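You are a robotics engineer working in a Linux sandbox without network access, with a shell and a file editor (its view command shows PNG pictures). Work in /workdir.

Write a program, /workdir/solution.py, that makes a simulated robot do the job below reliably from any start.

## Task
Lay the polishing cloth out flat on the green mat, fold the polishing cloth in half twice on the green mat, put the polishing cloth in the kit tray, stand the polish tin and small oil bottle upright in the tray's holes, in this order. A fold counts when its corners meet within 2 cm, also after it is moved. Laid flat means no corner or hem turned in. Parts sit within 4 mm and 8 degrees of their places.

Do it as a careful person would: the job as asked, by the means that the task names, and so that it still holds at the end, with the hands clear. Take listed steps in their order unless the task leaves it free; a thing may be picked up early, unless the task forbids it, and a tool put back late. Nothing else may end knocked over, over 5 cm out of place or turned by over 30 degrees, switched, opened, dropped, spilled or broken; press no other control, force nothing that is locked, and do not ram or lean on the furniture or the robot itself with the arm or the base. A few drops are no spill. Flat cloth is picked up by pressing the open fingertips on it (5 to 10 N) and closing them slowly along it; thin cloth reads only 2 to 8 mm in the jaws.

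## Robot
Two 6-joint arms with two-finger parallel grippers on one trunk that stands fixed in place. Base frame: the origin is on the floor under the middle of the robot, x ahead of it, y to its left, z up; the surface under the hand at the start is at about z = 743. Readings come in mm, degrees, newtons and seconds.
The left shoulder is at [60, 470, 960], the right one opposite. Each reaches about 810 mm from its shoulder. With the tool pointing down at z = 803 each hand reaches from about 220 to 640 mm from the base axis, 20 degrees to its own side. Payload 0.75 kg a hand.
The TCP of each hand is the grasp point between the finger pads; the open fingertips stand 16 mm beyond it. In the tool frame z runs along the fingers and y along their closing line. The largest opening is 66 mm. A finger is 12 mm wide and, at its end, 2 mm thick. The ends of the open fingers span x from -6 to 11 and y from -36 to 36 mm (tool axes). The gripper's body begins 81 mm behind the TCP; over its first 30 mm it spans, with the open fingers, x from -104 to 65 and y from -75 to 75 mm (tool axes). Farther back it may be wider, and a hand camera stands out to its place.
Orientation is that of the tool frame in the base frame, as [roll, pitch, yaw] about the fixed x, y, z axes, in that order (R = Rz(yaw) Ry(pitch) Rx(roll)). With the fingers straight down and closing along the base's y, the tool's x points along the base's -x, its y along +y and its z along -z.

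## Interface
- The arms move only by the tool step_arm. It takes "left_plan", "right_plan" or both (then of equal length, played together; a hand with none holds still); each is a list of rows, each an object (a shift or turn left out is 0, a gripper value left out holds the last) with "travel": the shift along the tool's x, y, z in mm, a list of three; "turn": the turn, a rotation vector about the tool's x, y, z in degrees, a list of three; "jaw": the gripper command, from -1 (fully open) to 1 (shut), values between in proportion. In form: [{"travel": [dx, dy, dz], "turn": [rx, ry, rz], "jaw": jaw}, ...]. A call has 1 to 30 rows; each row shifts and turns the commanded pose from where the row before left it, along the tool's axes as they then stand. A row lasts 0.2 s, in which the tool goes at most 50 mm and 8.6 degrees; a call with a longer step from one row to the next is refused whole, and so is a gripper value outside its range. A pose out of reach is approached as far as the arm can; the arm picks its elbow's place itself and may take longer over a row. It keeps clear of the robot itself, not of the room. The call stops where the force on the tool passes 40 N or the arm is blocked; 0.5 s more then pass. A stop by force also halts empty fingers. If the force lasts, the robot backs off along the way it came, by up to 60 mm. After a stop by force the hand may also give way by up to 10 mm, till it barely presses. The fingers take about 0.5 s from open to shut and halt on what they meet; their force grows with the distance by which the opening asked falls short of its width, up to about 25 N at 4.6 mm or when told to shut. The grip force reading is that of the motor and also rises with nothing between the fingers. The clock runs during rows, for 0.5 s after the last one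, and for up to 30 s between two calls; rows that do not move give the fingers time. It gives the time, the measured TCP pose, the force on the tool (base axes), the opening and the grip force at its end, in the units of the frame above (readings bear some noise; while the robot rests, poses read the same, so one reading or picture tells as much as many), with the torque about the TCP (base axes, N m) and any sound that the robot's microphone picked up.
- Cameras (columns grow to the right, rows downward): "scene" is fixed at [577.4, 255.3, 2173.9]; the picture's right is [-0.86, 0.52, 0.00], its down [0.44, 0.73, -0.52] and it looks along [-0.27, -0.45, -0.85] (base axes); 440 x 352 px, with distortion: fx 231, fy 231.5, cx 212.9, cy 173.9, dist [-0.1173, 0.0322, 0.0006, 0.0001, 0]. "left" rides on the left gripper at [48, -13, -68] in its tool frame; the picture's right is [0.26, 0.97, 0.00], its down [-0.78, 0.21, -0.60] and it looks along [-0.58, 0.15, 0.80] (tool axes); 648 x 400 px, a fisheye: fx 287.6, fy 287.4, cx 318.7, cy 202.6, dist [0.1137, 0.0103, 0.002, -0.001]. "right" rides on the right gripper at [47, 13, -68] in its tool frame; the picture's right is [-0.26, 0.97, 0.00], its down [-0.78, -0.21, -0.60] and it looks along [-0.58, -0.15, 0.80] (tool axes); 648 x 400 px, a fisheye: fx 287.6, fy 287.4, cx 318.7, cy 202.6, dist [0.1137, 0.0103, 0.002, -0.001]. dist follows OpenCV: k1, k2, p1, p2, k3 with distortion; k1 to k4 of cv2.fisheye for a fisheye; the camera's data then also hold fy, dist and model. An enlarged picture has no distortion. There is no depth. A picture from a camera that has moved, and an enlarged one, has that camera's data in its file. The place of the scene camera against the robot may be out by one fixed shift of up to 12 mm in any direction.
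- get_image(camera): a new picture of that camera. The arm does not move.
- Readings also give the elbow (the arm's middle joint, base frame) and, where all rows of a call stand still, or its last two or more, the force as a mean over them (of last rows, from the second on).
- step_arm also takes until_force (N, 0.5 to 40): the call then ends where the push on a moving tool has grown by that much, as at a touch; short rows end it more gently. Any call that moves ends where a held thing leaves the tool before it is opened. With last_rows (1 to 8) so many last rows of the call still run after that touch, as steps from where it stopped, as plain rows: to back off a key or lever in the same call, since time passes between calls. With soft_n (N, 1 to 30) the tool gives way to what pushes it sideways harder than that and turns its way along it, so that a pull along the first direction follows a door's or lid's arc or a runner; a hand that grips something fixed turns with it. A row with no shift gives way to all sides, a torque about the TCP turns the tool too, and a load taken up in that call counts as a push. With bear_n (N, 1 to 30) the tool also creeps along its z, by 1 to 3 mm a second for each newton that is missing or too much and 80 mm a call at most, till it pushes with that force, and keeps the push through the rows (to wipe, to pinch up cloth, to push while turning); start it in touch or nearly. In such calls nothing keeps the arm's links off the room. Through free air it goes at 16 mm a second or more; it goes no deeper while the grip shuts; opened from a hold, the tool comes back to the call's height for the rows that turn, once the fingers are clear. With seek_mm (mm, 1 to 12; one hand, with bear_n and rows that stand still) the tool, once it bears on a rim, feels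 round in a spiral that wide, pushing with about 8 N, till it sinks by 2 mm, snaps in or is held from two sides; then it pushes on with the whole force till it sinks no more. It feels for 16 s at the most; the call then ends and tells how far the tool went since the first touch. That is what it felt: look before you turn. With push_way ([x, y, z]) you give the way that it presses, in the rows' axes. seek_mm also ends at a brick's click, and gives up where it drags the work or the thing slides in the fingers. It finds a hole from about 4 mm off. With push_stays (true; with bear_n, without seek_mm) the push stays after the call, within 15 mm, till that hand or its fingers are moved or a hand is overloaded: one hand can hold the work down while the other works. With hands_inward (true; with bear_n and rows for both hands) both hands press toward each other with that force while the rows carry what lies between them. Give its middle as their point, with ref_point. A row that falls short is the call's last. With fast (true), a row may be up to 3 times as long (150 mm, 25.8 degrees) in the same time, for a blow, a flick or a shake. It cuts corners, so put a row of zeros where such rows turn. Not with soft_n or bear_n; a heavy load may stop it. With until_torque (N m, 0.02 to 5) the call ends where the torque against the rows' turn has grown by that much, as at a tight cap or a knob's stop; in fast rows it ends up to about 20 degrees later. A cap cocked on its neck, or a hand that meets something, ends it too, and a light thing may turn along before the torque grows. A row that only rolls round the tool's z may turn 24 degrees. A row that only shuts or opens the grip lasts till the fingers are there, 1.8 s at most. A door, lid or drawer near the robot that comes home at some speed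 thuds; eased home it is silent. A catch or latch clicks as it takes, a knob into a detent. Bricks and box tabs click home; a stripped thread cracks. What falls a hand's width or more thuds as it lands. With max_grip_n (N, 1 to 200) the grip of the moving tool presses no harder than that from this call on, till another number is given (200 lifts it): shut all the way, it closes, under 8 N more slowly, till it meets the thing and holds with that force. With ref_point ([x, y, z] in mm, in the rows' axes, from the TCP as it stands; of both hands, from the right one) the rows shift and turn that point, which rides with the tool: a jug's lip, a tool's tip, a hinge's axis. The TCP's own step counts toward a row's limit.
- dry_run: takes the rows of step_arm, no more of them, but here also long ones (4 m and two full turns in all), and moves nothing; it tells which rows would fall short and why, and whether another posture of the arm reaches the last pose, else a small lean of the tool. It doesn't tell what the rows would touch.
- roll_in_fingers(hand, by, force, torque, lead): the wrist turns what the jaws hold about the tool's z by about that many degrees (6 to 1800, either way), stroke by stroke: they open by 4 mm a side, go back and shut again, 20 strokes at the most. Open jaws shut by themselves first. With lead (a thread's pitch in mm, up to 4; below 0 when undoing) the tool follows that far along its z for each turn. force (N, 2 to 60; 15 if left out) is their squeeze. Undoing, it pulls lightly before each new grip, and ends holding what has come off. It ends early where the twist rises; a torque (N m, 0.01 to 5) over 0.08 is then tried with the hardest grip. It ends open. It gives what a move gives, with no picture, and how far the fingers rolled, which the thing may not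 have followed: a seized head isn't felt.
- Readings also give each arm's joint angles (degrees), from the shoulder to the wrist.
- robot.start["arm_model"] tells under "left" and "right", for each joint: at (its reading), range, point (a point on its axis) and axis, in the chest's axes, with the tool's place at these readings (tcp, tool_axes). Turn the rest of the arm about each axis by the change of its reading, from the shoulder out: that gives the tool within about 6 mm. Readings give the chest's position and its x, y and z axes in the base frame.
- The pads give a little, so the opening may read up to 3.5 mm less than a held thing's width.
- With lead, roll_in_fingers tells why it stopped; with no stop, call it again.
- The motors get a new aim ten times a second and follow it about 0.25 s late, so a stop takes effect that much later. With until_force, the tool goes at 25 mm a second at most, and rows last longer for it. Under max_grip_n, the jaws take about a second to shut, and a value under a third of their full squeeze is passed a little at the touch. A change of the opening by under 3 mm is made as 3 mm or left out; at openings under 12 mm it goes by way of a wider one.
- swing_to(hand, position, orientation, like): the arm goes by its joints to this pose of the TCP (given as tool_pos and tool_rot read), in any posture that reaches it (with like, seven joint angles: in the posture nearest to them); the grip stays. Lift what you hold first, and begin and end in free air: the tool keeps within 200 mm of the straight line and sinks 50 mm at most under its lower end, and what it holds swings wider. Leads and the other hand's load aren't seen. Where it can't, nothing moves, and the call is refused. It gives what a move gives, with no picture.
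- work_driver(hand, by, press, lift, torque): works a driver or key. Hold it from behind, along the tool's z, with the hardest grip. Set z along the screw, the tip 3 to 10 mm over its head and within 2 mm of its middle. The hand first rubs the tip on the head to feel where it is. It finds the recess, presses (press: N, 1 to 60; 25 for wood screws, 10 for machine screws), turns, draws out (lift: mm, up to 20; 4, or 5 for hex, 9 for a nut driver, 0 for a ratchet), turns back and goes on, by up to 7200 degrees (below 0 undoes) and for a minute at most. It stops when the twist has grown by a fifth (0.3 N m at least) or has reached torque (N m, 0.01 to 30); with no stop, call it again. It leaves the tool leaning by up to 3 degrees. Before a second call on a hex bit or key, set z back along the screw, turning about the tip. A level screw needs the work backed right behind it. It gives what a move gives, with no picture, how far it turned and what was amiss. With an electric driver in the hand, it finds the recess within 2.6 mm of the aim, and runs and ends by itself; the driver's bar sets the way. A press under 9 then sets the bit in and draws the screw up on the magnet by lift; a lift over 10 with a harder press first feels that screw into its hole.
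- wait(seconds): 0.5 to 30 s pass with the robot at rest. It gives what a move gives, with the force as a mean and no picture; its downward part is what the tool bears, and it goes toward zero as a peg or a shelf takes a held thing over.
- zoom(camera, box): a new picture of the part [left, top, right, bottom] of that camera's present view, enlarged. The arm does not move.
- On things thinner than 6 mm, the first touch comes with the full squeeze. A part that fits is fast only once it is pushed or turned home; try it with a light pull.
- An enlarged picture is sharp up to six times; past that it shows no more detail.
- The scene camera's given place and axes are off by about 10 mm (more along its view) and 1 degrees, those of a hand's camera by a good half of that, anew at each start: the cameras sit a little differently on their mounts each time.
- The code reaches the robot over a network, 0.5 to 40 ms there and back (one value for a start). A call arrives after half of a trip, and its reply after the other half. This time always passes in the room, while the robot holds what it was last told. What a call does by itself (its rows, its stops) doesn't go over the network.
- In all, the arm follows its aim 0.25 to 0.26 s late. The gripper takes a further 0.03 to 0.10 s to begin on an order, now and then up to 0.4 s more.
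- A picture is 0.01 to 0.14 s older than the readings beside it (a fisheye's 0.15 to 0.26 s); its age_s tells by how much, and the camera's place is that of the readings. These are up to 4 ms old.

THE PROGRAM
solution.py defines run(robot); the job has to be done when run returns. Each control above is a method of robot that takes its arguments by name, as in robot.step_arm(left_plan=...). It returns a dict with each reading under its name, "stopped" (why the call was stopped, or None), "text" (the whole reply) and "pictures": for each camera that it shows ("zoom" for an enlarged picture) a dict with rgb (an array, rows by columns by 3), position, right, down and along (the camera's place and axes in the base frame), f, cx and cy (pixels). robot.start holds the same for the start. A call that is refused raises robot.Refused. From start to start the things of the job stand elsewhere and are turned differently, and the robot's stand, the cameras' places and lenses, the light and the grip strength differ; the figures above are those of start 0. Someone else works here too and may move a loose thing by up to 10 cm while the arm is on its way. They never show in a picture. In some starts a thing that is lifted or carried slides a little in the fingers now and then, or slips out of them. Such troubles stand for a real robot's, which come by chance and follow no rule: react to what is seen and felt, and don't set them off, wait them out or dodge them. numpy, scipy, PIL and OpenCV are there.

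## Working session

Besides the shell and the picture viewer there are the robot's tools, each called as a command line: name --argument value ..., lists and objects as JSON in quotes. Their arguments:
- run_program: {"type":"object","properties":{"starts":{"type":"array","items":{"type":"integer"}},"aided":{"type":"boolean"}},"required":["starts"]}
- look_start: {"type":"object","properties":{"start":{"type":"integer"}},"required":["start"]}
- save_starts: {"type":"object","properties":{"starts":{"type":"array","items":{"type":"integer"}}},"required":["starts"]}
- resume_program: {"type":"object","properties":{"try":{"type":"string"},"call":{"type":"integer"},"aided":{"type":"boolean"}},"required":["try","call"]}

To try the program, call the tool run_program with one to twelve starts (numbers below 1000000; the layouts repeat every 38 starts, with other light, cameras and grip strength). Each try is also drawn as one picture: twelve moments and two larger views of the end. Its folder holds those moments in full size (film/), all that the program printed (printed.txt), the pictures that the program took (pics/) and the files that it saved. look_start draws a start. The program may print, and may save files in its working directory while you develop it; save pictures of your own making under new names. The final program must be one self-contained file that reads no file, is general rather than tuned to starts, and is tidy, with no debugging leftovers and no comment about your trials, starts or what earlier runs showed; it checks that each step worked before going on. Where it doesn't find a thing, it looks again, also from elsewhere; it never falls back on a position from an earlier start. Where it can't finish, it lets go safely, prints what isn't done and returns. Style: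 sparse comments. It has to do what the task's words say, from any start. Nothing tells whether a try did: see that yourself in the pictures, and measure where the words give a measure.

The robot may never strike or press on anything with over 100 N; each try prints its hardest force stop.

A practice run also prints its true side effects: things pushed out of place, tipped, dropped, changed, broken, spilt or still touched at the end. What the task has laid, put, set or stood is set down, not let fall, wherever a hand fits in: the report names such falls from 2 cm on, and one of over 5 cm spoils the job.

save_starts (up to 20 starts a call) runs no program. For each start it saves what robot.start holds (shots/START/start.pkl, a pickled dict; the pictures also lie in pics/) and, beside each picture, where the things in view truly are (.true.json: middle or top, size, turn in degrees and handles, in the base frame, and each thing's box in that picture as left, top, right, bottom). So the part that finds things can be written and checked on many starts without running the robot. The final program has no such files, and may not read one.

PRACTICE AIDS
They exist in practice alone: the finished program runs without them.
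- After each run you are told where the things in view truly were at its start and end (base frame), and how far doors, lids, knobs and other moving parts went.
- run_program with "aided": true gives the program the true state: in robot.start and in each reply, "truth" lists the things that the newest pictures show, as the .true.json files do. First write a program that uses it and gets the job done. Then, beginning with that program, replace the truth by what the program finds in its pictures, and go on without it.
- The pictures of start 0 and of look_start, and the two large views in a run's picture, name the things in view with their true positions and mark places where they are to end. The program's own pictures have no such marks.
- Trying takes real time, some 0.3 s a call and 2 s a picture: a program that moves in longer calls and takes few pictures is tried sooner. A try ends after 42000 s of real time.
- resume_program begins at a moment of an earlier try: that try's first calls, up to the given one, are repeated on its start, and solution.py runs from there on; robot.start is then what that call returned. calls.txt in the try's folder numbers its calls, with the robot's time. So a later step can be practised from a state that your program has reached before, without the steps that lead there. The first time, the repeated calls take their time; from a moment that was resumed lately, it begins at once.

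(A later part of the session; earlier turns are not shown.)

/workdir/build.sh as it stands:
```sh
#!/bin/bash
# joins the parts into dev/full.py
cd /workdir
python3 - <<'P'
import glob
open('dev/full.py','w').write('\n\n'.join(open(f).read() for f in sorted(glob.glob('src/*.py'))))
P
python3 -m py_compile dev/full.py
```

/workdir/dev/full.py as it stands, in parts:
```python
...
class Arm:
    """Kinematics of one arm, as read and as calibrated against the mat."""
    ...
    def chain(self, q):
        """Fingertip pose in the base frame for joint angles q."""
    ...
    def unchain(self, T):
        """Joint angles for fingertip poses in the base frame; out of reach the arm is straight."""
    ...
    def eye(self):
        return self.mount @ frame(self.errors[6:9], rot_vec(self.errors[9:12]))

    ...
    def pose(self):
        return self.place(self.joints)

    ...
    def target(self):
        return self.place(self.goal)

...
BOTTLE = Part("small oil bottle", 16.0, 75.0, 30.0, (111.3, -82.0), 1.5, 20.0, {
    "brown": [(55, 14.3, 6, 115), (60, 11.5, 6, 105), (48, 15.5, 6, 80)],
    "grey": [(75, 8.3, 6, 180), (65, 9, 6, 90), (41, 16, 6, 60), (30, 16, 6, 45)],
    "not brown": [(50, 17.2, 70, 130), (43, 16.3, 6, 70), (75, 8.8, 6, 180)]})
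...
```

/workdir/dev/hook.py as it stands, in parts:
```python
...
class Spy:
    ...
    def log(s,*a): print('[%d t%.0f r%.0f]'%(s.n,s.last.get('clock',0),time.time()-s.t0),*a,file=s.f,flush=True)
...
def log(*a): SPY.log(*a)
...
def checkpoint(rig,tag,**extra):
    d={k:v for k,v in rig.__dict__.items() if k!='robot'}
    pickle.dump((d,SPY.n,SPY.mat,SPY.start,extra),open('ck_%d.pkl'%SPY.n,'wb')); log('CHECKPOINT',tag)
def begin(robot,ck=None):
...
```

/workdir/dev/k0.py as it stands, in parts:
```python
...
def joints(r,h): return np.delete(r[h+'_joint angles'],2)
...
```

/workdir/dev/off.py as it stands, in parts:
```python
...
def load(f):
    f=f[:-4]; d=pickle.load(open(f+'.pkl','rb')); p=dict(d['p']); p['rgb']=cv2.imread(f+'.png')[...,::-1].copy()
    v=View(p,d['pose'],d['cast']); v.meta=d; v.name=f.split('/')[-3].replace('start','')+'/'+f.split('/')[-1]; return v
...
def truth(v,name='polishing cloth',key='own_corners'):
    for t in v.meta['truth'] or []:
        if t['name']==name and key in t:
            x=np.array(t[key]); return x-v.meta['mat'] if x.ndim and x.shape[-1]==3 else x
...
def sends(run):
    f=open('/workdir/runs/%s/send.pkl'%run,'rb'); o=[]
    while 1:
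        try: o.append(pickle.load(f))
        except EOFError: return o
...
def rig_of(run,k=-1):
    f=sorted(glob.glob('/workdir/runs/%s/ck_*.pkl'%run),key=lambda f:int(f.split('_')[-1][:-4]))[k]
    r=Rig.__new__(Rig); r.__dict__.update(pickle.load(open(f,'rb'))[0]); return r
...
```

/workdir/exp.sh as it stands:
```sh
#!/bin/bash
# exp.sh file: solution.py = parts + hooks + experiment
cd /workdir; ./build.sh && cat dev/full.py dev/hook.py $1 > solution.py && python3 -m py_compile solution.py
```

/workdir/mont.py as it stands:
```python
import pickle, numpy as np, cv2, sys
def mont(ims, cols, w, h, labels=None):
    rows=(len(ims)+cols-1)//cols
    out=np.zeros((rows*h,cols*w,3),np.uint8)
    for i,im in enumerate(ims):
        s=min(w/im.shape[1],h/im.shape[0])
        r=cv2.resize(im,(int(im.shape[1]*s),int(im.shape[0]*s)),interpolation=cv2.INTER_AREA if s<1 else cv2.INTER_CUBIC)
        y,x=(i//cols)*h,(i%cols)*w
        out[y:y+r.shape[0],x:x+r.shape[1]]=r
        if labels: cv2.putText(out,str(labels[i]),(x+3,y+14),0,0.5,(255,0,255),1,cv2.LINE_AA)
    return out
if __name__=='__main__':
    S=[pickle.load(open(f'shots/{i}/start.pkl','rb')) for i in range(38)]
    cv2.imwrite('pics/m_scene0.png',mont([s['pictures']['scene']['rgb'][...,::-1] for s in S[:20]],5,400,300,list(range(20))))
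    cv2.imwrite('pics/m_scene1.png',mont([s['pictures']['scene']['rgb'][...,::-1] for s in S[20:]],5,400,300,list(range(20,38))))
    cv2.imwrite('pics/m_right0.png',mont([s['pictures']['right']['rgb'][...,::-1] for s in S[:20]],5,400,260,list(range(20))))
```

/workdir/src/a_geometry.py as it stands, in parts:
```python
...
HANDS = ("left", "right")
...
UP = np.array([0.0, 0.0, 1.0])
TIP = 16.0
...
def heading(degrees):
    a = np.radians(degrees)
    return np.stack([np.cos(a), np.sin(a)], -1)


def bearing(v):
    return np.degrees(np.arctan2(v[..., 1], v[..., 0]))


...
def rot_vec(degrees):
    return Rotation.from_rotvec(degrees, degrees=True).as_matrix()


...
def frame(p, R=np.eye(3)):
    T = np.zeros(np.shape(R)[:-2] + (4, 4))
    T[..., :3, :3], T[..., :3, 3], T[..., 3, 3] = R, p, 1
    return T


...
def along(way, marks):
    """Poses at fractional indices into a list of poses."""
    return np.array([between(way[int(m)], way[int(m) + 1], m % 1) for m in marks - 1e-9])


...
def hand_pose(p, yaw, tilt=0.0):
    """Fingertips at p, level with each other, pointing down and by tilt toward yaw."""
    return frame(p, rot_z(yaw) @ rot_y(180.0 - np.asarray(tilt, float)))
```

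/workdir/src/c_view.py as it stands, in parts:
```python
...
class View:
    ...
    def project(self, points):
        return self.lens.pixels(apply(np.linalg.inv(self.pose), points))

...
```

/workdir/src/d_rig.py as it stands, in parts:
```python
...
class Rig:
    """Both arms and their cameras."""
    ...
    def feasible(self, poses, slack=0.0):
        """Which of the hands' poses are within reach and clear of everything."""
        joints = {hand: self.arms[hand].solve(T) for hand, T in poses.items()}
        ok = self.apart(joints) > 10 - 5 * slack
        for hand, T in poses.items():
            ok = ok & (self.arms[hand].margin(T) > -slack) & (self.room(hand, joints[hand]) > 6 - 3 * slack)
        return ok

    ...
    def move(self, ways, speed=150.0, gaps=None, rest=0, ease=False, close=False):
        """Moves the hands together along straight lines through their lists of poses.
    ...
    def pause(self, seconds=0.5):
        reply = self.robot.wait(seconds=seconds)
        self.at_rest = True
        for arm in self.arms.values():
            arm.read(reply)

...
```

```bash
cd /workdir/runs; cat > ../dev/lg.sh <<'P'
#!/bin/bash
# lg.sh run pattern [width]
grep -E "$2" /workdir/runs/$1/log.txt | sed -E "s/array//g; s/ r[0-9]+\]/]/; s/ +/ /g; s/\[ /[/g; s/[(),']//g; s/\. / /g; s/small oil //; s/polish //; s/np\.(True|False)_/\1/g; s/np.float64//g" | cut -c1-${3:-150}
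P
chmod +x ../dev/lg.sh; ../dev/lg.sh 025_start33 'STOP|grasp|carry|insert|seek|find|set_d' | head -60; ../dev/lg.sh 025_start33 'tray' | tr '\n' ' '; echo; ../dev/lg.sh 025_start18 'STOP|insert|seek' 400
```

```text
[33 t43] find tin [-128.6 306.6 -3 ] 0.48 [-129 307 -3.] 0
[33 t43] find bottle [172.5 318.2 -3 ] 0.38 [171  318  -3.5] 0
[47 t57] find tin [-128.3 307.7 -3 ] 0.81 [-129 307 -3.] 0
[51 t62] find tin None 0.81 [-194 313 -3.] 0
[51 t62] grasp left None 66.1 [-126.3 306.7 41.8] [1.5 0.1 2.5]
[56 t68] find tin None 0.01 [-194 313 -3.] 0
[60 t71] find tin [-193.9 313.3 -3 ] 0.83 [-194 313 -3.] 0
[65 t77] find tin [-194.6 312.6 -3 ] 0.83 [-194 313 -3.] 0
[69 t83] grasp left [-1.2 0.7 15.7] 53.9 [-195.9 312.7 12.7] [1.8 0.2 4.2]
[70 t87] carry left True 53.9 [-190.2 26.1 21.4] [-5.1 10.3 0.5]
[72 t89] set_down left True 53.9 [-188.7 17.9 17.2] [0.2 0.8 2.1]
[77 t97] find tin None 0.04 [-190 18 0.] 0
[94 t114] find tin [-189.2 16.5 0 ] 0.79 [-190 18 0.] 0
[99 t121] grasp right [-2.9 1  13.6] 53.9 [-189.5 13.6 13.6] [-1.6 -3.5 2.8]
[100 t126] carry right True 53.9 [67.2 -311.5 47.5] [-9.2 -2.6 -0.2]
[102 t127] find tin [70.3 -310.3 33.3] 0.87 [71 -310 30.] 1
[108 t135] insert right True 53.9 [68.3 -315.8 29.8] [-6.4 -0.9 9.6]
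[113 t142] find tin [71.8 -314.6 14 ] 0.75 [72 -314 13.] 0
[117 t146] find bottle [170.8 319.1 -3 ] 0.61 [171  318  -3.5] 0
[122 t152] find bottle [169.9 319.5 -3 ] 0.56 [171  318  -3.5] 0
[128 t161] grasp left [6.6 2.7 26.7] 30.4 [168.8 317.2 24.5] [0.3 -0.1 2.2]
[129 t167] carry left True 30.4 [-190.2 27.8 35.7] [-3.5 7.7 1 ]
[131 t168] set_down left True 30.4 [-189.4 20.8 28.2] [-2.7 7.1 2.1]
[136 t178] find bottle None 0.11 [-190  20  -0.5] 0
[149 t191] find bottle [-189.6 18.9 0 ] 0.45 [-190  20  -0.5] 0
[155 t200] grasp right [0.2 0.9 26.9] 30.7 [-188.6 18.8 26.8] [0.1 0.8 1.2]
[156 t207] carry right True 30.7 [68.1 -460.3 57.9] [-9.6 0.3 1.4]
[158 t208] find bottle [70.6 -460.9 27.5] 0.56 [69  -460  27.5] 2
[167 t219] find bottle [70.1 -467.8 34.6] 0.56 [69  -467  34.5] 1
[174 t226] find bottle [64.7 -468.6 33.5] 0.55 [63  -468  33.5] 1
[180 t243] STOP stopped in row 3 right hand: it sank and bears again or is held from two sides; the commanded pose is now the measured one
[180 t243] seek [64.6 -469.1 43.9] clock: 242.6\nleft_tool_pos: [350.3 377.9 1008.2]\nleft_tool_rot: [-178.8 0.0 163.7]\nleft_wrist_force: [1.1 0.4 0.
[184 t246] find bottle [65.3 -468.2 32.8] 0.55 [64  -467  32.5] 1
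[189 t261] STOP stopped in row 3 right hand: it sank and bears again or is held from two sides; the commanded pose is now the measured one
[189 t261] seek [66.1 -471.2 43.1] clock: 261.0\nleft_tool_pos: [350.4 377.9 1008.2]\nleft_tool_rot: [-178.8 0.0 163.7]\nleft_wrist_force: [0.6 0.9 0.
[191 t264] insert right False 30.7 [64.8 -467.6 63.7] [-0.5 -0.3 -4.9]
[192 t270] carry right True 30.7 [-187.6 13.8 29.4] [-4.2 -9.8 1.1]
[194 t272] set_down right True 30.7 [-188.8 22.4 27.6] [1.1 3.6 0.5]
[199 t280] find bottle None 0.02 [-190  24  -0.5] 0
[216 t297] find bottle [-190.3 22.5 0 ] 0.46 [-190  24  -0.5] 0
[220 t304] grasp right [-2.5 0.8 25.9] 30.2 [-190.7 20  25.9] [-1.5 -2.8 2.3]
[221 t310] carry right True 30.2 [63.9 -462.4 57.5] [-8.1 1  2.4]
[223 t311] find bottle [69.6 -463.7 26.2] 0.58 [68  -462  27.5] 2
[231 t320] find bottle [64.3 -471  33.4] 0.57 [62  -470  34.5] 1
[237 t328] insert right True 30.2 [59.6 -470  43.4] [-0.7 -0.7 7.7]
[242 t336] find bottle [65.1 -471  7 ] 0.45 [63  -470  12.5] 0
[258 t350] find bottle [64.7 -471.2 7 ] 0.43 [63  -470  12.5] 0
[263 t358] grasp right [-1.6 0.4 28.1] 30.7 [63.2 -471.6 35.1] [2.2 0.5 2.9]
[264 t360] carry right True 30.7 [59.3 -471.2 61 ] [10.3 -0.6 -4.1]
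[266 t360] find bottle [60.3 -471.9 38.7] 0.55 [59  -471  38.5] 1
[275 t371] find bottle [60.4 -472.7 34.9] 0.54 [59  -471  34.5] 1
[280 t384] STOP stopped in row 3 right hand: it sank and bears again or is held from two sides; the commanded pose is now the measured one
[280 t384] seek [61.5 -473.2 34.9] clock: 383.8\nleft_tool_pos: [350.3 377.9 1008.2]\nleft_tool_rot: [-178.8 0.0 163.7]\nleft_wrist_force: [1.2 -0.4 0
[284 t387] find bottle [60  -472.9 33.3] 0.56 [58  -472  33.5] 1
[292 t396] find bottle [56.1 -472.7 34.9] 0.56 [54  -471  34.5] 2
[299 t406] insert right False 30.7 [53.7 -471.1 57.9] [-0.4 0  -5 ]
[300 t412] carry right True 30.7 [-187.2 14.3 33.9] [-4.2 -8.8 1 ]
[302 t414] set_down right True 30.7 [-189.5 20.3 28.3] [1  0.5 2 ]
[307 t422] find bottle None 0.03 [-191  20  -0.5] 0
[315 t433] find bottle [-191.1 18.6 0 ] 0.47 [-191  20  -0.5] 0
[42 t52] tray [-39.1 -384.5] 0.0 q0.50 [42 t52] tray [-39.5 -384.1] 179.8 q0.21 [56 t68] tray [-44.5 -380.7] 0.0 q0.01 [77 t97] tray [-34.9 -387.9] 0.0 q0.04 [89 t105] tray [-40.3 -385.2] 179.7 q0.20 [89 t105] tray [-39.9 -385.9] -0.1 q0.47 [102 t127] tray [-39.7 -386.7] -0.1 q0.20 [113 t142] tray [-39.2 -386.9] -0.1 q0.24 [136 t178] tray [-38.8 -387.4] -0.1 q0.11 [144 t183] tray [-40.2 -385 ] 179.9 q0.24 [144 t183] tray [-39.8 -384.9] -0.1 q0.54 [158 t208] tray [-39.4 -385.8] -0.1 q0.17 [167 t219] tray [-43.2 -385.5] -0.1 q0.15 [174 t226] tray [-41.5 -384.7] -0.1 q0.12 [184 t246] tray [-40.5 -385.3] -0.1 q0.12 [199 t280] tray [-38.3 -380.7] -0.1 q0.02 [211 t288] tray [-43.2 -385.9] 179.1 q0.21 [211 t288] tray [-42.9 -386.6] -0.8 q0.49 [223 t311] tray [-43.1 -387.2] -0.8 q0.18 [231 t320] tray [-45 -385.8] -0.8 q0.14 [242 t336] tray [-45.8 -383 ] -0.8 q0.17 [254 t344] tray [-46 -383.2] 178.3 q0.22 [254 t344] tray [-45.6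 -384.8] -1.7 q0.47 [266 t360] tray [-47.6 -386.1] -1.7 q0.16 [275 t371] tray [-46.7 -386.3] -1.7 q0.12 [284 t387] tray [-49.9 -387.2] -1.7 q0.14 [292 t396] tray [-49.5 -386.2] -1.7 q0.12 [307 t422] tray [-48 -389.7] -1.7 q0.03 [311 t426] tray [-52.6 -382.7] 176.4 q0.24 [311 t426] tray [-51.8 -382.8] -3.7 q0.53 [321 t446] tray [-52.1 -384.1] -3.7 q0.20 [332 t461] tray [-51.8 -382.5] -3.7 q0.24 
[88 t118] insert right True 53.8 [70.6 -312.3 29 ] [-7.5 -1.5 5.9]
[146 t200] insert right True 30.7 [67.4 -466.4 41.9] [-1.6 0.8 8.9]
```

```bash
cd /workdir/dev; cat > t28.py <<'P'
from off import *
ims=[];lab=[]
for f in ('33/v/0102','33/v/0158','17/v/0114','17/v/0145'):
    v=load('/workdir/runs/025_start%s_right.pkl'%f); ims.append(v.rgb[::-1,::-1,::-1]); lab.append(f)
A=mont(ims,4,400,247,lab); ims=[]
for f in ('33/v/0158','33/v/0149','17/v/0136','17/v/0145'):
    v=load('/workdir/runs/025_start%s_right.pkl'%f); c=truth(v,BOTTLE.name,'centre')-[0,0,37.5]; im=cv2.resize(v.rgb[...,::-1],None,fx=3,fy=3,interpolation=cv2.INTER_CUBIC); fa=bearing(v.pose[:3,3]-c)
    for (k,rings),col in zip(BOTTLE.rings.items(),((0,255,255),(0,255,0),(255,0,0))):
        for z,r,*arc in rings:
            a=np.arange(*arc,12); a=np.r_[a,-a]
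            for u in v.project(c+np.c_[r*heading(fa+a),0*a+z]): cv2.circle(im,(int(u[0]*3+1.5),int(u[1]*3+1.5)),3,col,-1)
    u=(v.project(c+[0,0,58])*3).astype(int); R=400; im=cv2.copyMakeBorder(im,R,R,R,R,0)[u[1]:u[1]+2*R,u[0]:u[0]+2*R]; ims.append(im[::-1,::-1])
cv2.imwrite('/workdir/pics/a.png',np.vstack([A,mont(ims,4,400,400,None)]))
# friction
np.set_printoptions(precision=2)
for run in ['025_start%d'%s for s in(3,17,18,33)]+['024_start%d'%s for s in(0,6,8,12,20,27)]:
    S0=sends(run); rig=rig_of(run)
    for h in HANDS:
        S=[s for s in S0 if s['h']==h]; st=[i for i,s in enumerate(S) if s['stop']]; S=S[:st[0]] if st else S
        arm=rig.arms[h]; T=None; rows=[]
        # rebuild the true command: each call applies chain(first)^-1 chain(last) in the tool frame
        for i,s in enumerate(S):
            rows.append((s['q'],s['q']-s['goal'],s['lead']/Rig.FRICTION,s['F'],s['P'][2,3]))
        q,e,l,F,z=(np.array(x) for x in zip(*rows)); k=z>40
        T=arm.chain(q); J=np.stack([((arm.chain(q+1e-3*np.eye(6)[i])-T)@frame(-TIP*UP))[:,:3,3]/1e-3 for i in range(6)],1)
        print(run[4:],h[0],k.sum(),'std e',e[k].std(0),'slope on lead',np.array([np.polyfit(np.diff(l[:,j])[k[1:]],e[1:][k[1:],j],1)[0] for j in range(6)]))
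P
python3 t28.py
```

```text
Traceback (most recent call last):
  File "/workdir/dev/t28.py", line 4, in <module>
    v=load('/workdir/runs/025_start%s_right.pkl'%f); ims.append(v.rgb[::-1,::-1,::-1]); lab.append(f)
  File "/workdir/dev/off.py", line 7, in load
    f=f[:-4]; d=pickle.load(open(f+'.pkl','rb')); p=dict(d['p']); p['rgb']=cv2.imread(f+'.png')[...,::-1].copy()
                            ~~~~^^^^^^^^^^^^^^^
FileNotFoundError: [Errno 2] No such file or directory: '/workdir/runs/025_start17/v/0145_right.pkl'
```

View /workdir/pics/a.png

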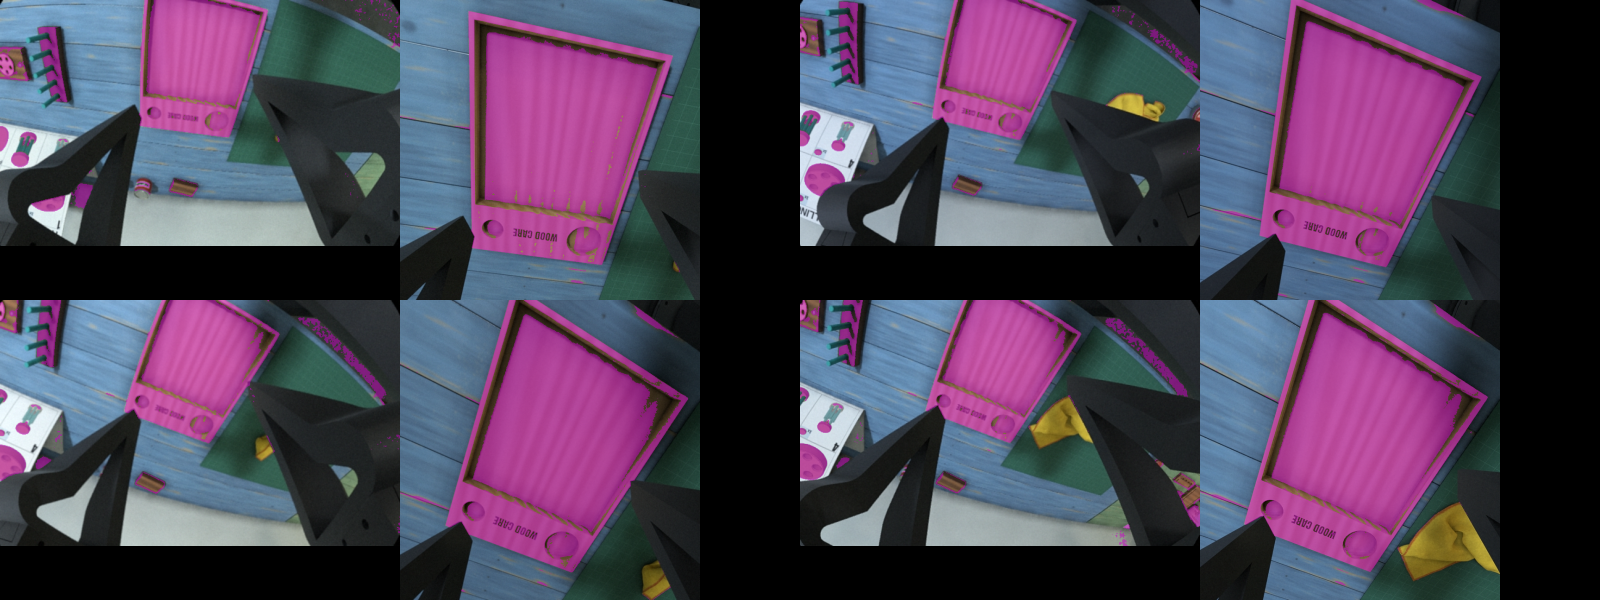

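```bash
cd /workdir/dev; sed -i 's/0145/0143/g; /^# friction/,$d' t28.py; ls ../runs/025_start17/v | tail -2; python3 t28.py; head -c 700 ../runs/025_start17/calls.txt
```

```text
0144_right.pkl
0144_right.png
1 3.0 s step_arm
2 4.0 s wait
3 4.0 s get_image
4 4.2 s get_image
5 6.9 s step_arm
6 7.9 s wait
7 7.9 s get_image
8 8.1 s get_image
9 11.9 s step_arm
10 13.0 s wait
11 13.0 s get_image
12 13.1 s get_image
13 18.3 s step_arm
14 19.3 s wait
15 19.3 s get_image
16 19.5 s get_image
17 22.8 s step_arm
18 23.9 s wait
19 23.9 s get_image
20 24.0 s get_image
21 28.1 s step_arm
22 29.1 s wait
23 29.1 s get_image
24 29.3 s get_image
25 33.9 s step_arm
26 35.0 s wait
27 35.0 s get_image
28 35.1 s get_image
29 38.6 s step_arm
30 40.7 s step_arm
31 41.8 s wait
32 41.8 s get_image
33 41.9 s zoom
34 44.2 s step_arm
35 46.1 s step_arm
36 47.2 s wait
37 47.2 s get_image
38 47.3 s zoom
39 49.5 s step_arm
40 5Traceback (most recent call last):
  File "/workdir/dev/t28.py", line 4, in <module>
    v=load('/workdir/runs/025_start%s_right.pkl'%f); ims.append(v.rgb[::-1,::-1,::-1]); lab.append(f)
  File "/workdir/dev/off.py", line 7, in load
    f=f[:-4]; d=pickle.load(open(f+'.pkl','rb')); p=dict(d['p']); p['rgb']=cv2.imread(f+'.png')[...,::-1].copy()
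                            ~~~~^^^^^^^^^^^^^^^
FileNotFoundError: [Errno 2] No such file or directory: '/workdir/runs/025_start17/v/0143_right.pkl'
```

```bash
cd /workdir/dev; sed -i 's/0143/0144/g' t28.py; python3 t28.py; cat > t29.py <<'P'
from off import *
# rebuild exact commands from the logged beliefs (trim shares: swing .5, settle 1, some moves 1)
np.set_printoptions(precision=2)
def data(run,h):
    S=[s for s in sends(run) if s['h']==h]; ck=pickle.load(open(glob.glob('/workdir/runs/%s/ck_*'%run)[0],'rb')); arm=Arm(h,ck[3]); belief=arm.joints.copy(); T=arm.chain(belief); out=[]; prev=None
    for s in S:
        if s['stop']: break
        T=T@np.linalg.inv(arm.chain(belief))@arm.chain(s['cmd']); by=s['by']; share=0
        if by[-2]=='swing': share=.5
        elif 'settle' in by[-3:]: share=1
        elif by[-3]=='set_down' and prev[-3]!='set_down' or by[-3]=='let_go' and prev[-3]=='let_go': share=1
        belief=s['cmd']+share*(s['q']-s['goal']); prev=by
        if share or by[-3]=='carry': out.append((T,s['q'],s['lead']/Rig.FRICTION,s['F']))
    return arm,[np.array(x) for x in zip(*out)]
for run in ['025_start%d'%s for s in(3,17,18,33)]:
    for h in HANDS:
        arm,(T,q,l,F)=data(run,h)
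        fore=np.sin(np.radians(q[:,1]+q[:,2])); up=np.sin(np.radians(q[:,1]+arm.crook)); g=up+.7*fore
        def res(x):
            e=arm.unchain(T[0]@frame(x[:3],rot_vec(x[3:6]))@np.linalg.inv(T[0])@T)-q; m=l*x[6:12]
            m[:,1]+=l[:,1]*x[12]*(g-1.4)+x[13]*g; m[:,2]+=l[:,2]*x[14]*(fore-.8)+x[15]*fore
            return (e-m).ravel()
        r=least_squares(res,np.zeros(16),loss='soft_l1',f_scale=.1); print(run[9:],h[0],len(q),r.x[:6].round(1),r.x[6:12],r.x[12:],r.fun.reshape(-1,6).std(0))
P
python3 t29.py
```

```text
3 l 25 [ -1.8   0.5 -10.1  -0.6  -1.3  -0.1] [0.34 0.73 0.29 0.03 0.06 0.24] [ 0.4  -0.92  0.67 -0.72] [0.14 0.17 0.13 0.18 0.19 0.28]
3 r 33 [  0.6  -0.5 -11.4   0.2  -1.5   0.1] [0.36 0.81 0.21 0.09 0.14 0.34] [ 0.65 -0.99  1.08 -0.46] [0.1  0.13 0.2  0.13 0.2  0.19]
17 l 25 [-0.5  1.  -7.5 -0.7 -1.   0. ] [0.27 0.96 0.4  0.11 0.12 0.31] [ 0.74 -0.82  0.59 -0.61] [0.11 0.12 0.25 0.16 0.25 0.29]
17 r 37 [ -0.2  -0.6 -10.9   0.4  -1.5   0. ] [0.3  0.86 0.34 0.04 0.1  0.32] [ 0.69 -0.96  0.48 -0.66] [0.14 0.13 0.22 0.12 0.21 0.26]
18 l 26 [ 0.5  0.3 -1.1 -1.1  0.   0.2] [0.26 0.72 0.41 0.04 0.16 0.27] [ 0.44 -0.91  0.24 -0.55] [0.1  0.13 0.2  0.18 0.2  0.27]
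18 r 43 [-0.1  0.7 -9.3  0.4 -1.1  0. ] [0.32 0.75 0.14 0.08 0.15 0.33] [ 0.43 -1.07  1.47 -0.36] [0.1  0.17 0.37 0.09 0.3  0.16]
33 l 36 [-0.7  0.4  0.2 -1.2  0.3  0. ] [0.3  0.56 0.46 0.1  0.01 0.31] [ 0.21 -0.73 -0.5  -0.72] [0.19 0.17 0.33 0.1  0.26 0.36]
33 r 47 [-1.   0.2 -9.1  0.2 -1.2  0. ] [0.23 0.71 0.54 0.08 0.15 0.3 ] [ 0.33 -0.88 -1.48 -0.49] [0.16 0.25 0.39 0.11 0.29 0.18]
```

View /workdir/pics/a.png

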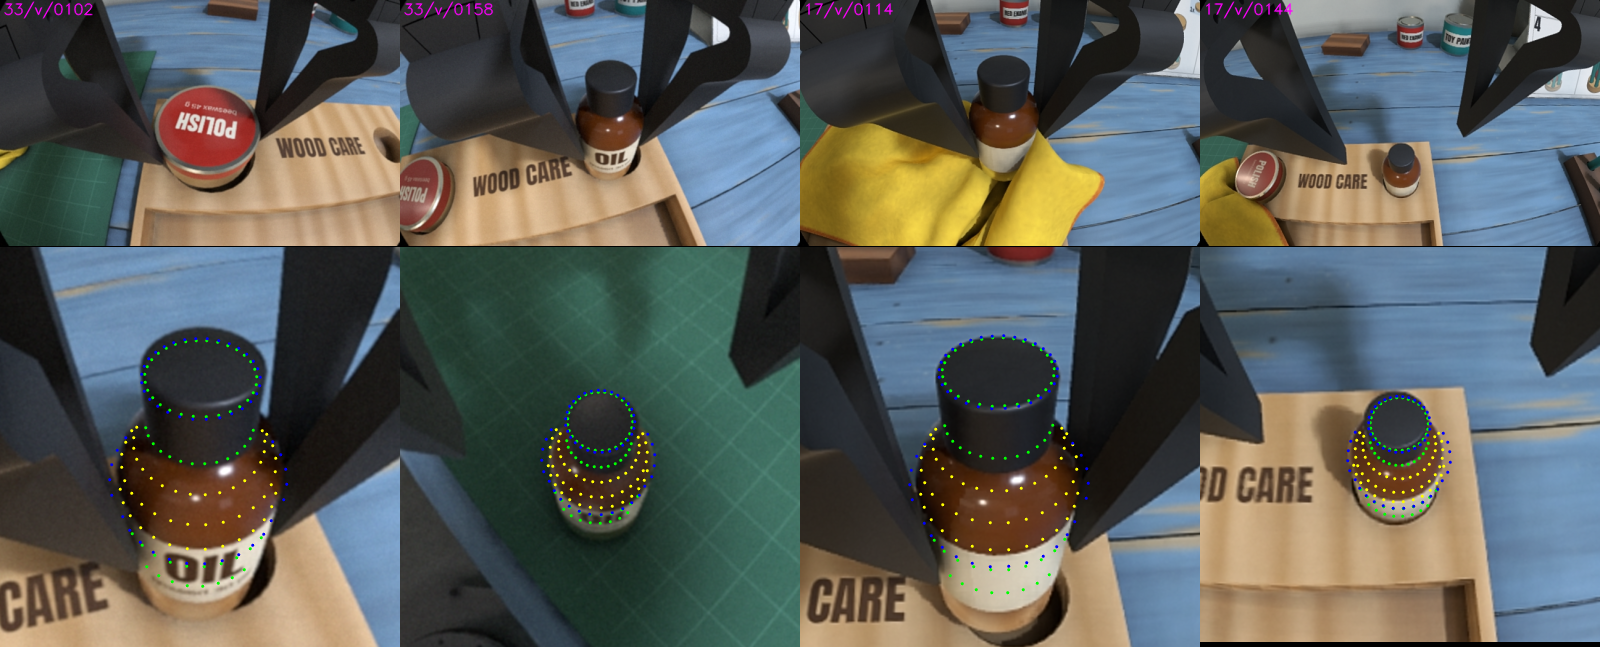

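```bash
cd /workdir/dev; cat > e14.py <<'P'
@guarded
def run(robot):
    rig=begin(robot); R=np.random.default_rng(1); D=[]; Rig.FRICTION=np.zeros(6)
    X={h:np.r_[a.target[:3,3],0,0] for h,a in rig.arms.items()}; q0={h:a.joints for h,a in rig.arms.items()}
    for i in range(150):
        sc=[200,40,6,3,12][i%5]
        for _ in range(500):
            Y={h:X[h]+R.normal(size=5)*sc*np.array([1,1,.7,.15,.08])*(R.random(5)<(.7 if sc<100 else 2)) for h in HANDS}
            P={h:along([rig.arms[h].target,hand_pose(Y[h][:3],*Y[h][3:])],np.linspace(.1,1,10)) for h in HANDS}
            if all(130<y[2]<450 and abs(y[0])<250 and abs(y[1])<450 for y in Y.values()) and rig.feasible(P,-4).all(): break
        else: continue
        X=Y; v=R.choice([30,80,150]) if sc<100 else 150; Rig.feasible=_feas; rig.move({h:T[-1] for h,T in P.items()},v,ease=bool(i%2))
        q1={h:a.joints for h,a in rig.arms.items()}
        if i%3==0: rig.pause()
        D.append((v,q1,{h:a.joints for h,a in rig.arms.items()}))
    pickle.dump((q0,D),open('k.pkl','wb')); checkpoint(rig,'x')
Rig.feasible=_feas
P
cd ..; ./exp.sh dev/e14.py
```

```text
(no output)
```

run_program --starts '[0,8,33]' --aided true

```text
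start 0: the program ran to its end; ended at 297 s after 200 calls; force stops 0; side effects: none; picture: runs/026_start0/film.png
truly, at the start (base frame, mm): polishing cloth middle [527.0, -31.0, 758.0], its own corners [[487.0, 74.0, 751.0], [524.0, -35.0, 744.0], [611.0, -105.0, 747.0], [472.0, 26.0, 749.0]], 24% lying open; green mat top [493.0, -19.0, 743.0], turned -90.0 degrees; kit tray top [414.0, -404.0, 745.0], turned -90.0 degrees; polish tin middle [313.0, 280.0, 754.0], turned -92.0 degrees; small oil bottle middle [448.0, 271.0, 777.0], turned 172.0 degrees; kit tray middle [453.0, -404.0, 755.0], turned -90.0 degrees
truly, at the end (base frame, mm): polishing cloth middle [527.0, -31.0, 758.0], its own corners [[487.0, 74.0, 751.0], [524.0, -35.0, 744.0], [611.0, -105.0, 747.0], [472.0, 26.0, 749.0]], 24% lying open; green mat top [493.0, -19.0, 743.0], turned -90.0 degrees; polish tin middle [313.0, 280.0, 754.0], turned -92.0 degrees; small oil bottle middle [448.0, 271.0, 777.0], turned 172.0 degrees; kit tray middle [453.0, -404.0, 755.0], turned -90.0 degrees; four-slot shelf middle [483.0, 680.0, 746.0], turned -90.0 degrees; three-slot shelf middle [573.0, 680.0, 746.0], turned -90.0 degrees; yellow sample disc middle [702.0, 631.0, 773.0], turned -90.0 degrees; teak offcut middle [868.0, -379.0, 751.0], turned -102.0 degrees

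start 8: the program ran to its end; ended at 288 s after 200 calls; force stops 0; side effects: none; picture: runs/026_start8/film.png
truly, at the start (base frame, mm): polishing cloth middle [484.0, -50.0, 760.0], its own corners [[455.0, 39.0, 744.0], [505.0, -62.0, 744.0], [557.0, -161.0, 744.0], [366.0, -62.0, 744.0]], 26% lying open; green mat top [443.0, 31.0, 743.0], turned -90.0 degrees; kit tray top [364.0, -354.0, 745.0], turned -90.0 degrees; polish tin middle [623.0, 334.0, 754.0], turned 159.0 degrees; small oil bottle middle [382.0, 341.0, 777.0], turned 97.0 degrees; kit tray middle [403.0, -354.0, 755.0], turned -90.0 degrees
truly, at the end (base frame, mm): polishing cloth middle [484.0, -50.0, 760.0], its own corners [[455.0, 39.0, 744.0], [505.0, -62.0, 744.0], [557.0, -161.0, 744.0], [366.0, -62.0, 744.0]], 26% lying open; green mat top [443.0, 31.0, 743.0], turned -90.0 degrees; kit tray top [364.0, -354.0, 745.0], turned -90.0 degrees; polish tin middle [623.0, 334.0, 754.0], turned 159.0 degrees; small oil bottle middle [382.0, 341.0, 777.0], turned 97.0 degrees; kit tray middle [403.0, -354.0, 755.0], turned -90.0 degrees; teak offcut middle [818.0, -329.0, 751.0], turned -102.0 degrees

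start 33: the program ran to its end; ended at 292 s after 200 calls; force stops 0; side effects: none; picture: runs/026_start33/film.png
truly, at the start (base frame, mm): polishing cloth middle [529.0, -24.0, 760.0], its own corners [[473.0, 58.0, 744.0], [532.0, -32.0, 744.0], [652.0, -108.0, 744.0], [449.0, -8.0, 744.0]], 22% lying open; green mat top [493.0, -19.0, 743.0], turned -90.0 degrees; kit tray top [414.0, -404.0, 745.0], turned -90.0 degrees; polish tin middle [364.0, 288.0, 754.0], turned 152.0 degrees; small oil bottle middle [664.0, 299.0, 777.0], turned 10.0 degrees; four-slot shelf middle [483.0, 680.0, 746.0], turned -90.0 degrees; three-slot shelf middle [573.0, 680.0, 746.0], turned -90.0 degrees; sample fob middle [654.0, 666.0, 760.0], turned -90.0 degrees; sample fob middle [654.0, 619.0, 760.0], turned -90.0 degrees; kit tray middle [453.0, -404.0, 755.0], turned -90.0 degrees
truly, at the end (base frame, mm): polishing cloth middle [529.0, -24.0, 760.0], its own corners [[473.0, 58.0, 744.0], [532.0, -32.0, 744.0], [652.0, -108.0, 744.0], [449.0, -8.0, 744.0]], 22% lying open; green mat top [493.0, -19.0, 743.0], turned -90.0 degrees; kit tray top [414.0, -404.0, 745.0], turned -90.0 degrees; polish tin middle [364.0, 288.0, 754.0], turned 152.0 degrees; small oil bottle middle [664.0, 299.0, 777.0], turned 10.0 degrees; kit tray middle [453.0, -404.0, 755.0], turned -90.0 degrees; four-slot shelf middle [483.0, 680.0, 746.0], turned -90.0 degrees; sample fob middle [654.0, 619.0, 760.0], turned -90.0 degrees; three-slot shelf middle [573.0, 680.0, 746.0], turned -90.0 degrees
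```

```bash
cd /workdir/dev; cat > t30.py <<'P'
from off import *
np.set_printoptions(precision=2)
for run in ['026_start%d'%s for s in(0,8,33)]:
    q0,D=pickle.load(open('/workdir/runs/%s/k.pkl'%run,'rb')); rig=rig_of(run)
    for h in HANDS:
        S=[s for s in sends(run) if s['h']==h]; arm=rig.arms[h]; assert len(S)==len(D) and not any(s['stop'] for s in S)
        T=arm.chain(np.vstack([s['rows'] for s in S])); end=np.cumsum([len(s['rows']) for s in S])-1; q=np.array([s['q'] for s in S]); creep=np.array([d[2][h]-d[1][h] for d in D])[::3]
        def res(x):
            c=arm.unchain(arm.chain(q0[h]+x[:6])@np.linalg.inv(arm.chain(q0[h]))@T)
            up=np.sin(np.radians(c[:,1]+arm.crook)); fore=np.sin(np.radians(c[:,1]+c[:,2]))
            tz=lambda c:arm.chain(c)[:,2,2]; w=-np.stack([(tz(c+.01*np.eye(6)[i])-tz(c))/.01*57.3 for i in range(6)],1)
            g=w.copy(); g[:,1]=up+x[6]*fore+x[7]*w[:,1]; g[:,2]=fore+x[7]/x[6]*w[:,2]
            f=x[8:14]+np.r_[0,x[14:18],0]*np.abs(g); mid=c+np.r_[0,x[18:22],0]*g; lo,hi=mid-f,mid+f; p=q0[h]; out=np.zeros_like(c)
            for i in range(len(c)): p=out[i]=np.minimum(np.maximum(p,lo[i]),hi[i])
            return (out[end]-q).ravel()
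        r=least_squares(res,np.r_[0,-.6,-.5,0,0,0,.7,.2,.3,.3,.3,.1,.1,.3,.3,.2,0,0,.9,.6,0,0],loss='soft_l1',f_scale=.1,max_nfev=25); x=r.x; E=r.fun.reshape(-1,6)
        print(run[9:],h[0],'c0',x[:6],'g',x[6:8],'f',x[8:14],'fg',x[14:18],'sag',x[18:22],'\n   res',E.std(0),'big',E[::5].std(0),'creep',creep.std(0))
P
python3 t30.py
```

```text
0 l c0 [ 0.05 -1.02 -0.34 -0.11 -0.1  -0.02] g [0.54 0.13] f [0.29 0.22 0.5  0.17 0.13 0.32] fg [ 0.47 -0.06  0.    0.17] sag [1.05 0.58 0.59 0.24] 
   res [0.11 0.14 0.25 0.15 0.17 0.19] big [0.12 0.16 0.24 0.15 0.17 0.17] creep [0.03 0.07 0.13 0.04 0.12 0.05]
0 r c0 [-0.1  -0.75 -0.6   0.    0.   -0.24] g [0.76 0.17] f [ 0.33 -0.02  0.25  0.18  0.08  0.31] fg [0.58 0.27 0.05 0.16] sag [0.93 0.55 0.4  0.32] 
   res [0.12 0.19 0.31 0.22 0.2  0.29] big [0.15 0.18 0.43 0.22 0.25 0.32] creep [0.02 0.06 0.12 0.15 0.11 0.12]
8 l c0 [-0.02 -0.82 -0.06  0.07 -0.38  0.23] g [0.69 0.16] f [0.28 0.02 0.41 0.07 0.15 0.35] fg [ 0.54  0.08  0.21 -0.03] sag [0.82 0.59 0.43 0.31] 
   res [0.13 0.19 0.34 0.2  0.25 0.22] big [0.16 0.21 0.34 0.26 0.24 0.26] creep [0.04 0.08 0.11 0.09 0.11 0.09]
8 r c0 [-0.07 -0.9  -0.43 -0.01  0.11 -0.11] g [0.96 0.3 ] f [0.27 0.01 0.28 0.15 0.1  0.28] fg [0.46 0.27 0.09 0.2 ] sag [0.83 0.37 0.64 0.22] 
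   res [0.15 0.13 0.2  0.16 0.18 0.22] big [0.17 0.15 0.27 0.16 0.2  0.23] creep [0.05 0.05 0.09 0.06 0.06 0.07]
33 l c0 [-0.1  -0.79 -0.69 -0.02  0.38 -0.05] g [0.66 0.15] f [ 0.38 -0.03 -0.22  0.11  0.14  0.37] fg [ 0.65  0.72  0.1  -0.06] sag [1.01 0.63 0.63 0.21] 
   res [0.14 0.19 0.34 0.25 0.27 0.33] big [0.17 0.26 0.48 0.32 0.3  0.43] creep [0.02 0.07 0.11 0.15 0.14 0.16]
33 r c0 [ 0.03 -0.71 -0.65 -0.1   0.05  0.13] g [ 0.48 -0.03] f [0.24 0.28 0.06 0.09 0.06 0.35] fg [0.38 0.38 0.19 0.43] sag [1.09 0.79 0.46 0.23] 
   res [0.14 0.21 0.3  0.24 0.22 0.26] big [0.15 0.2  0.28 0.28 0.19 0.3 ] creep [0.03 0.04 0.09 0.13 0.08 0.11]
```

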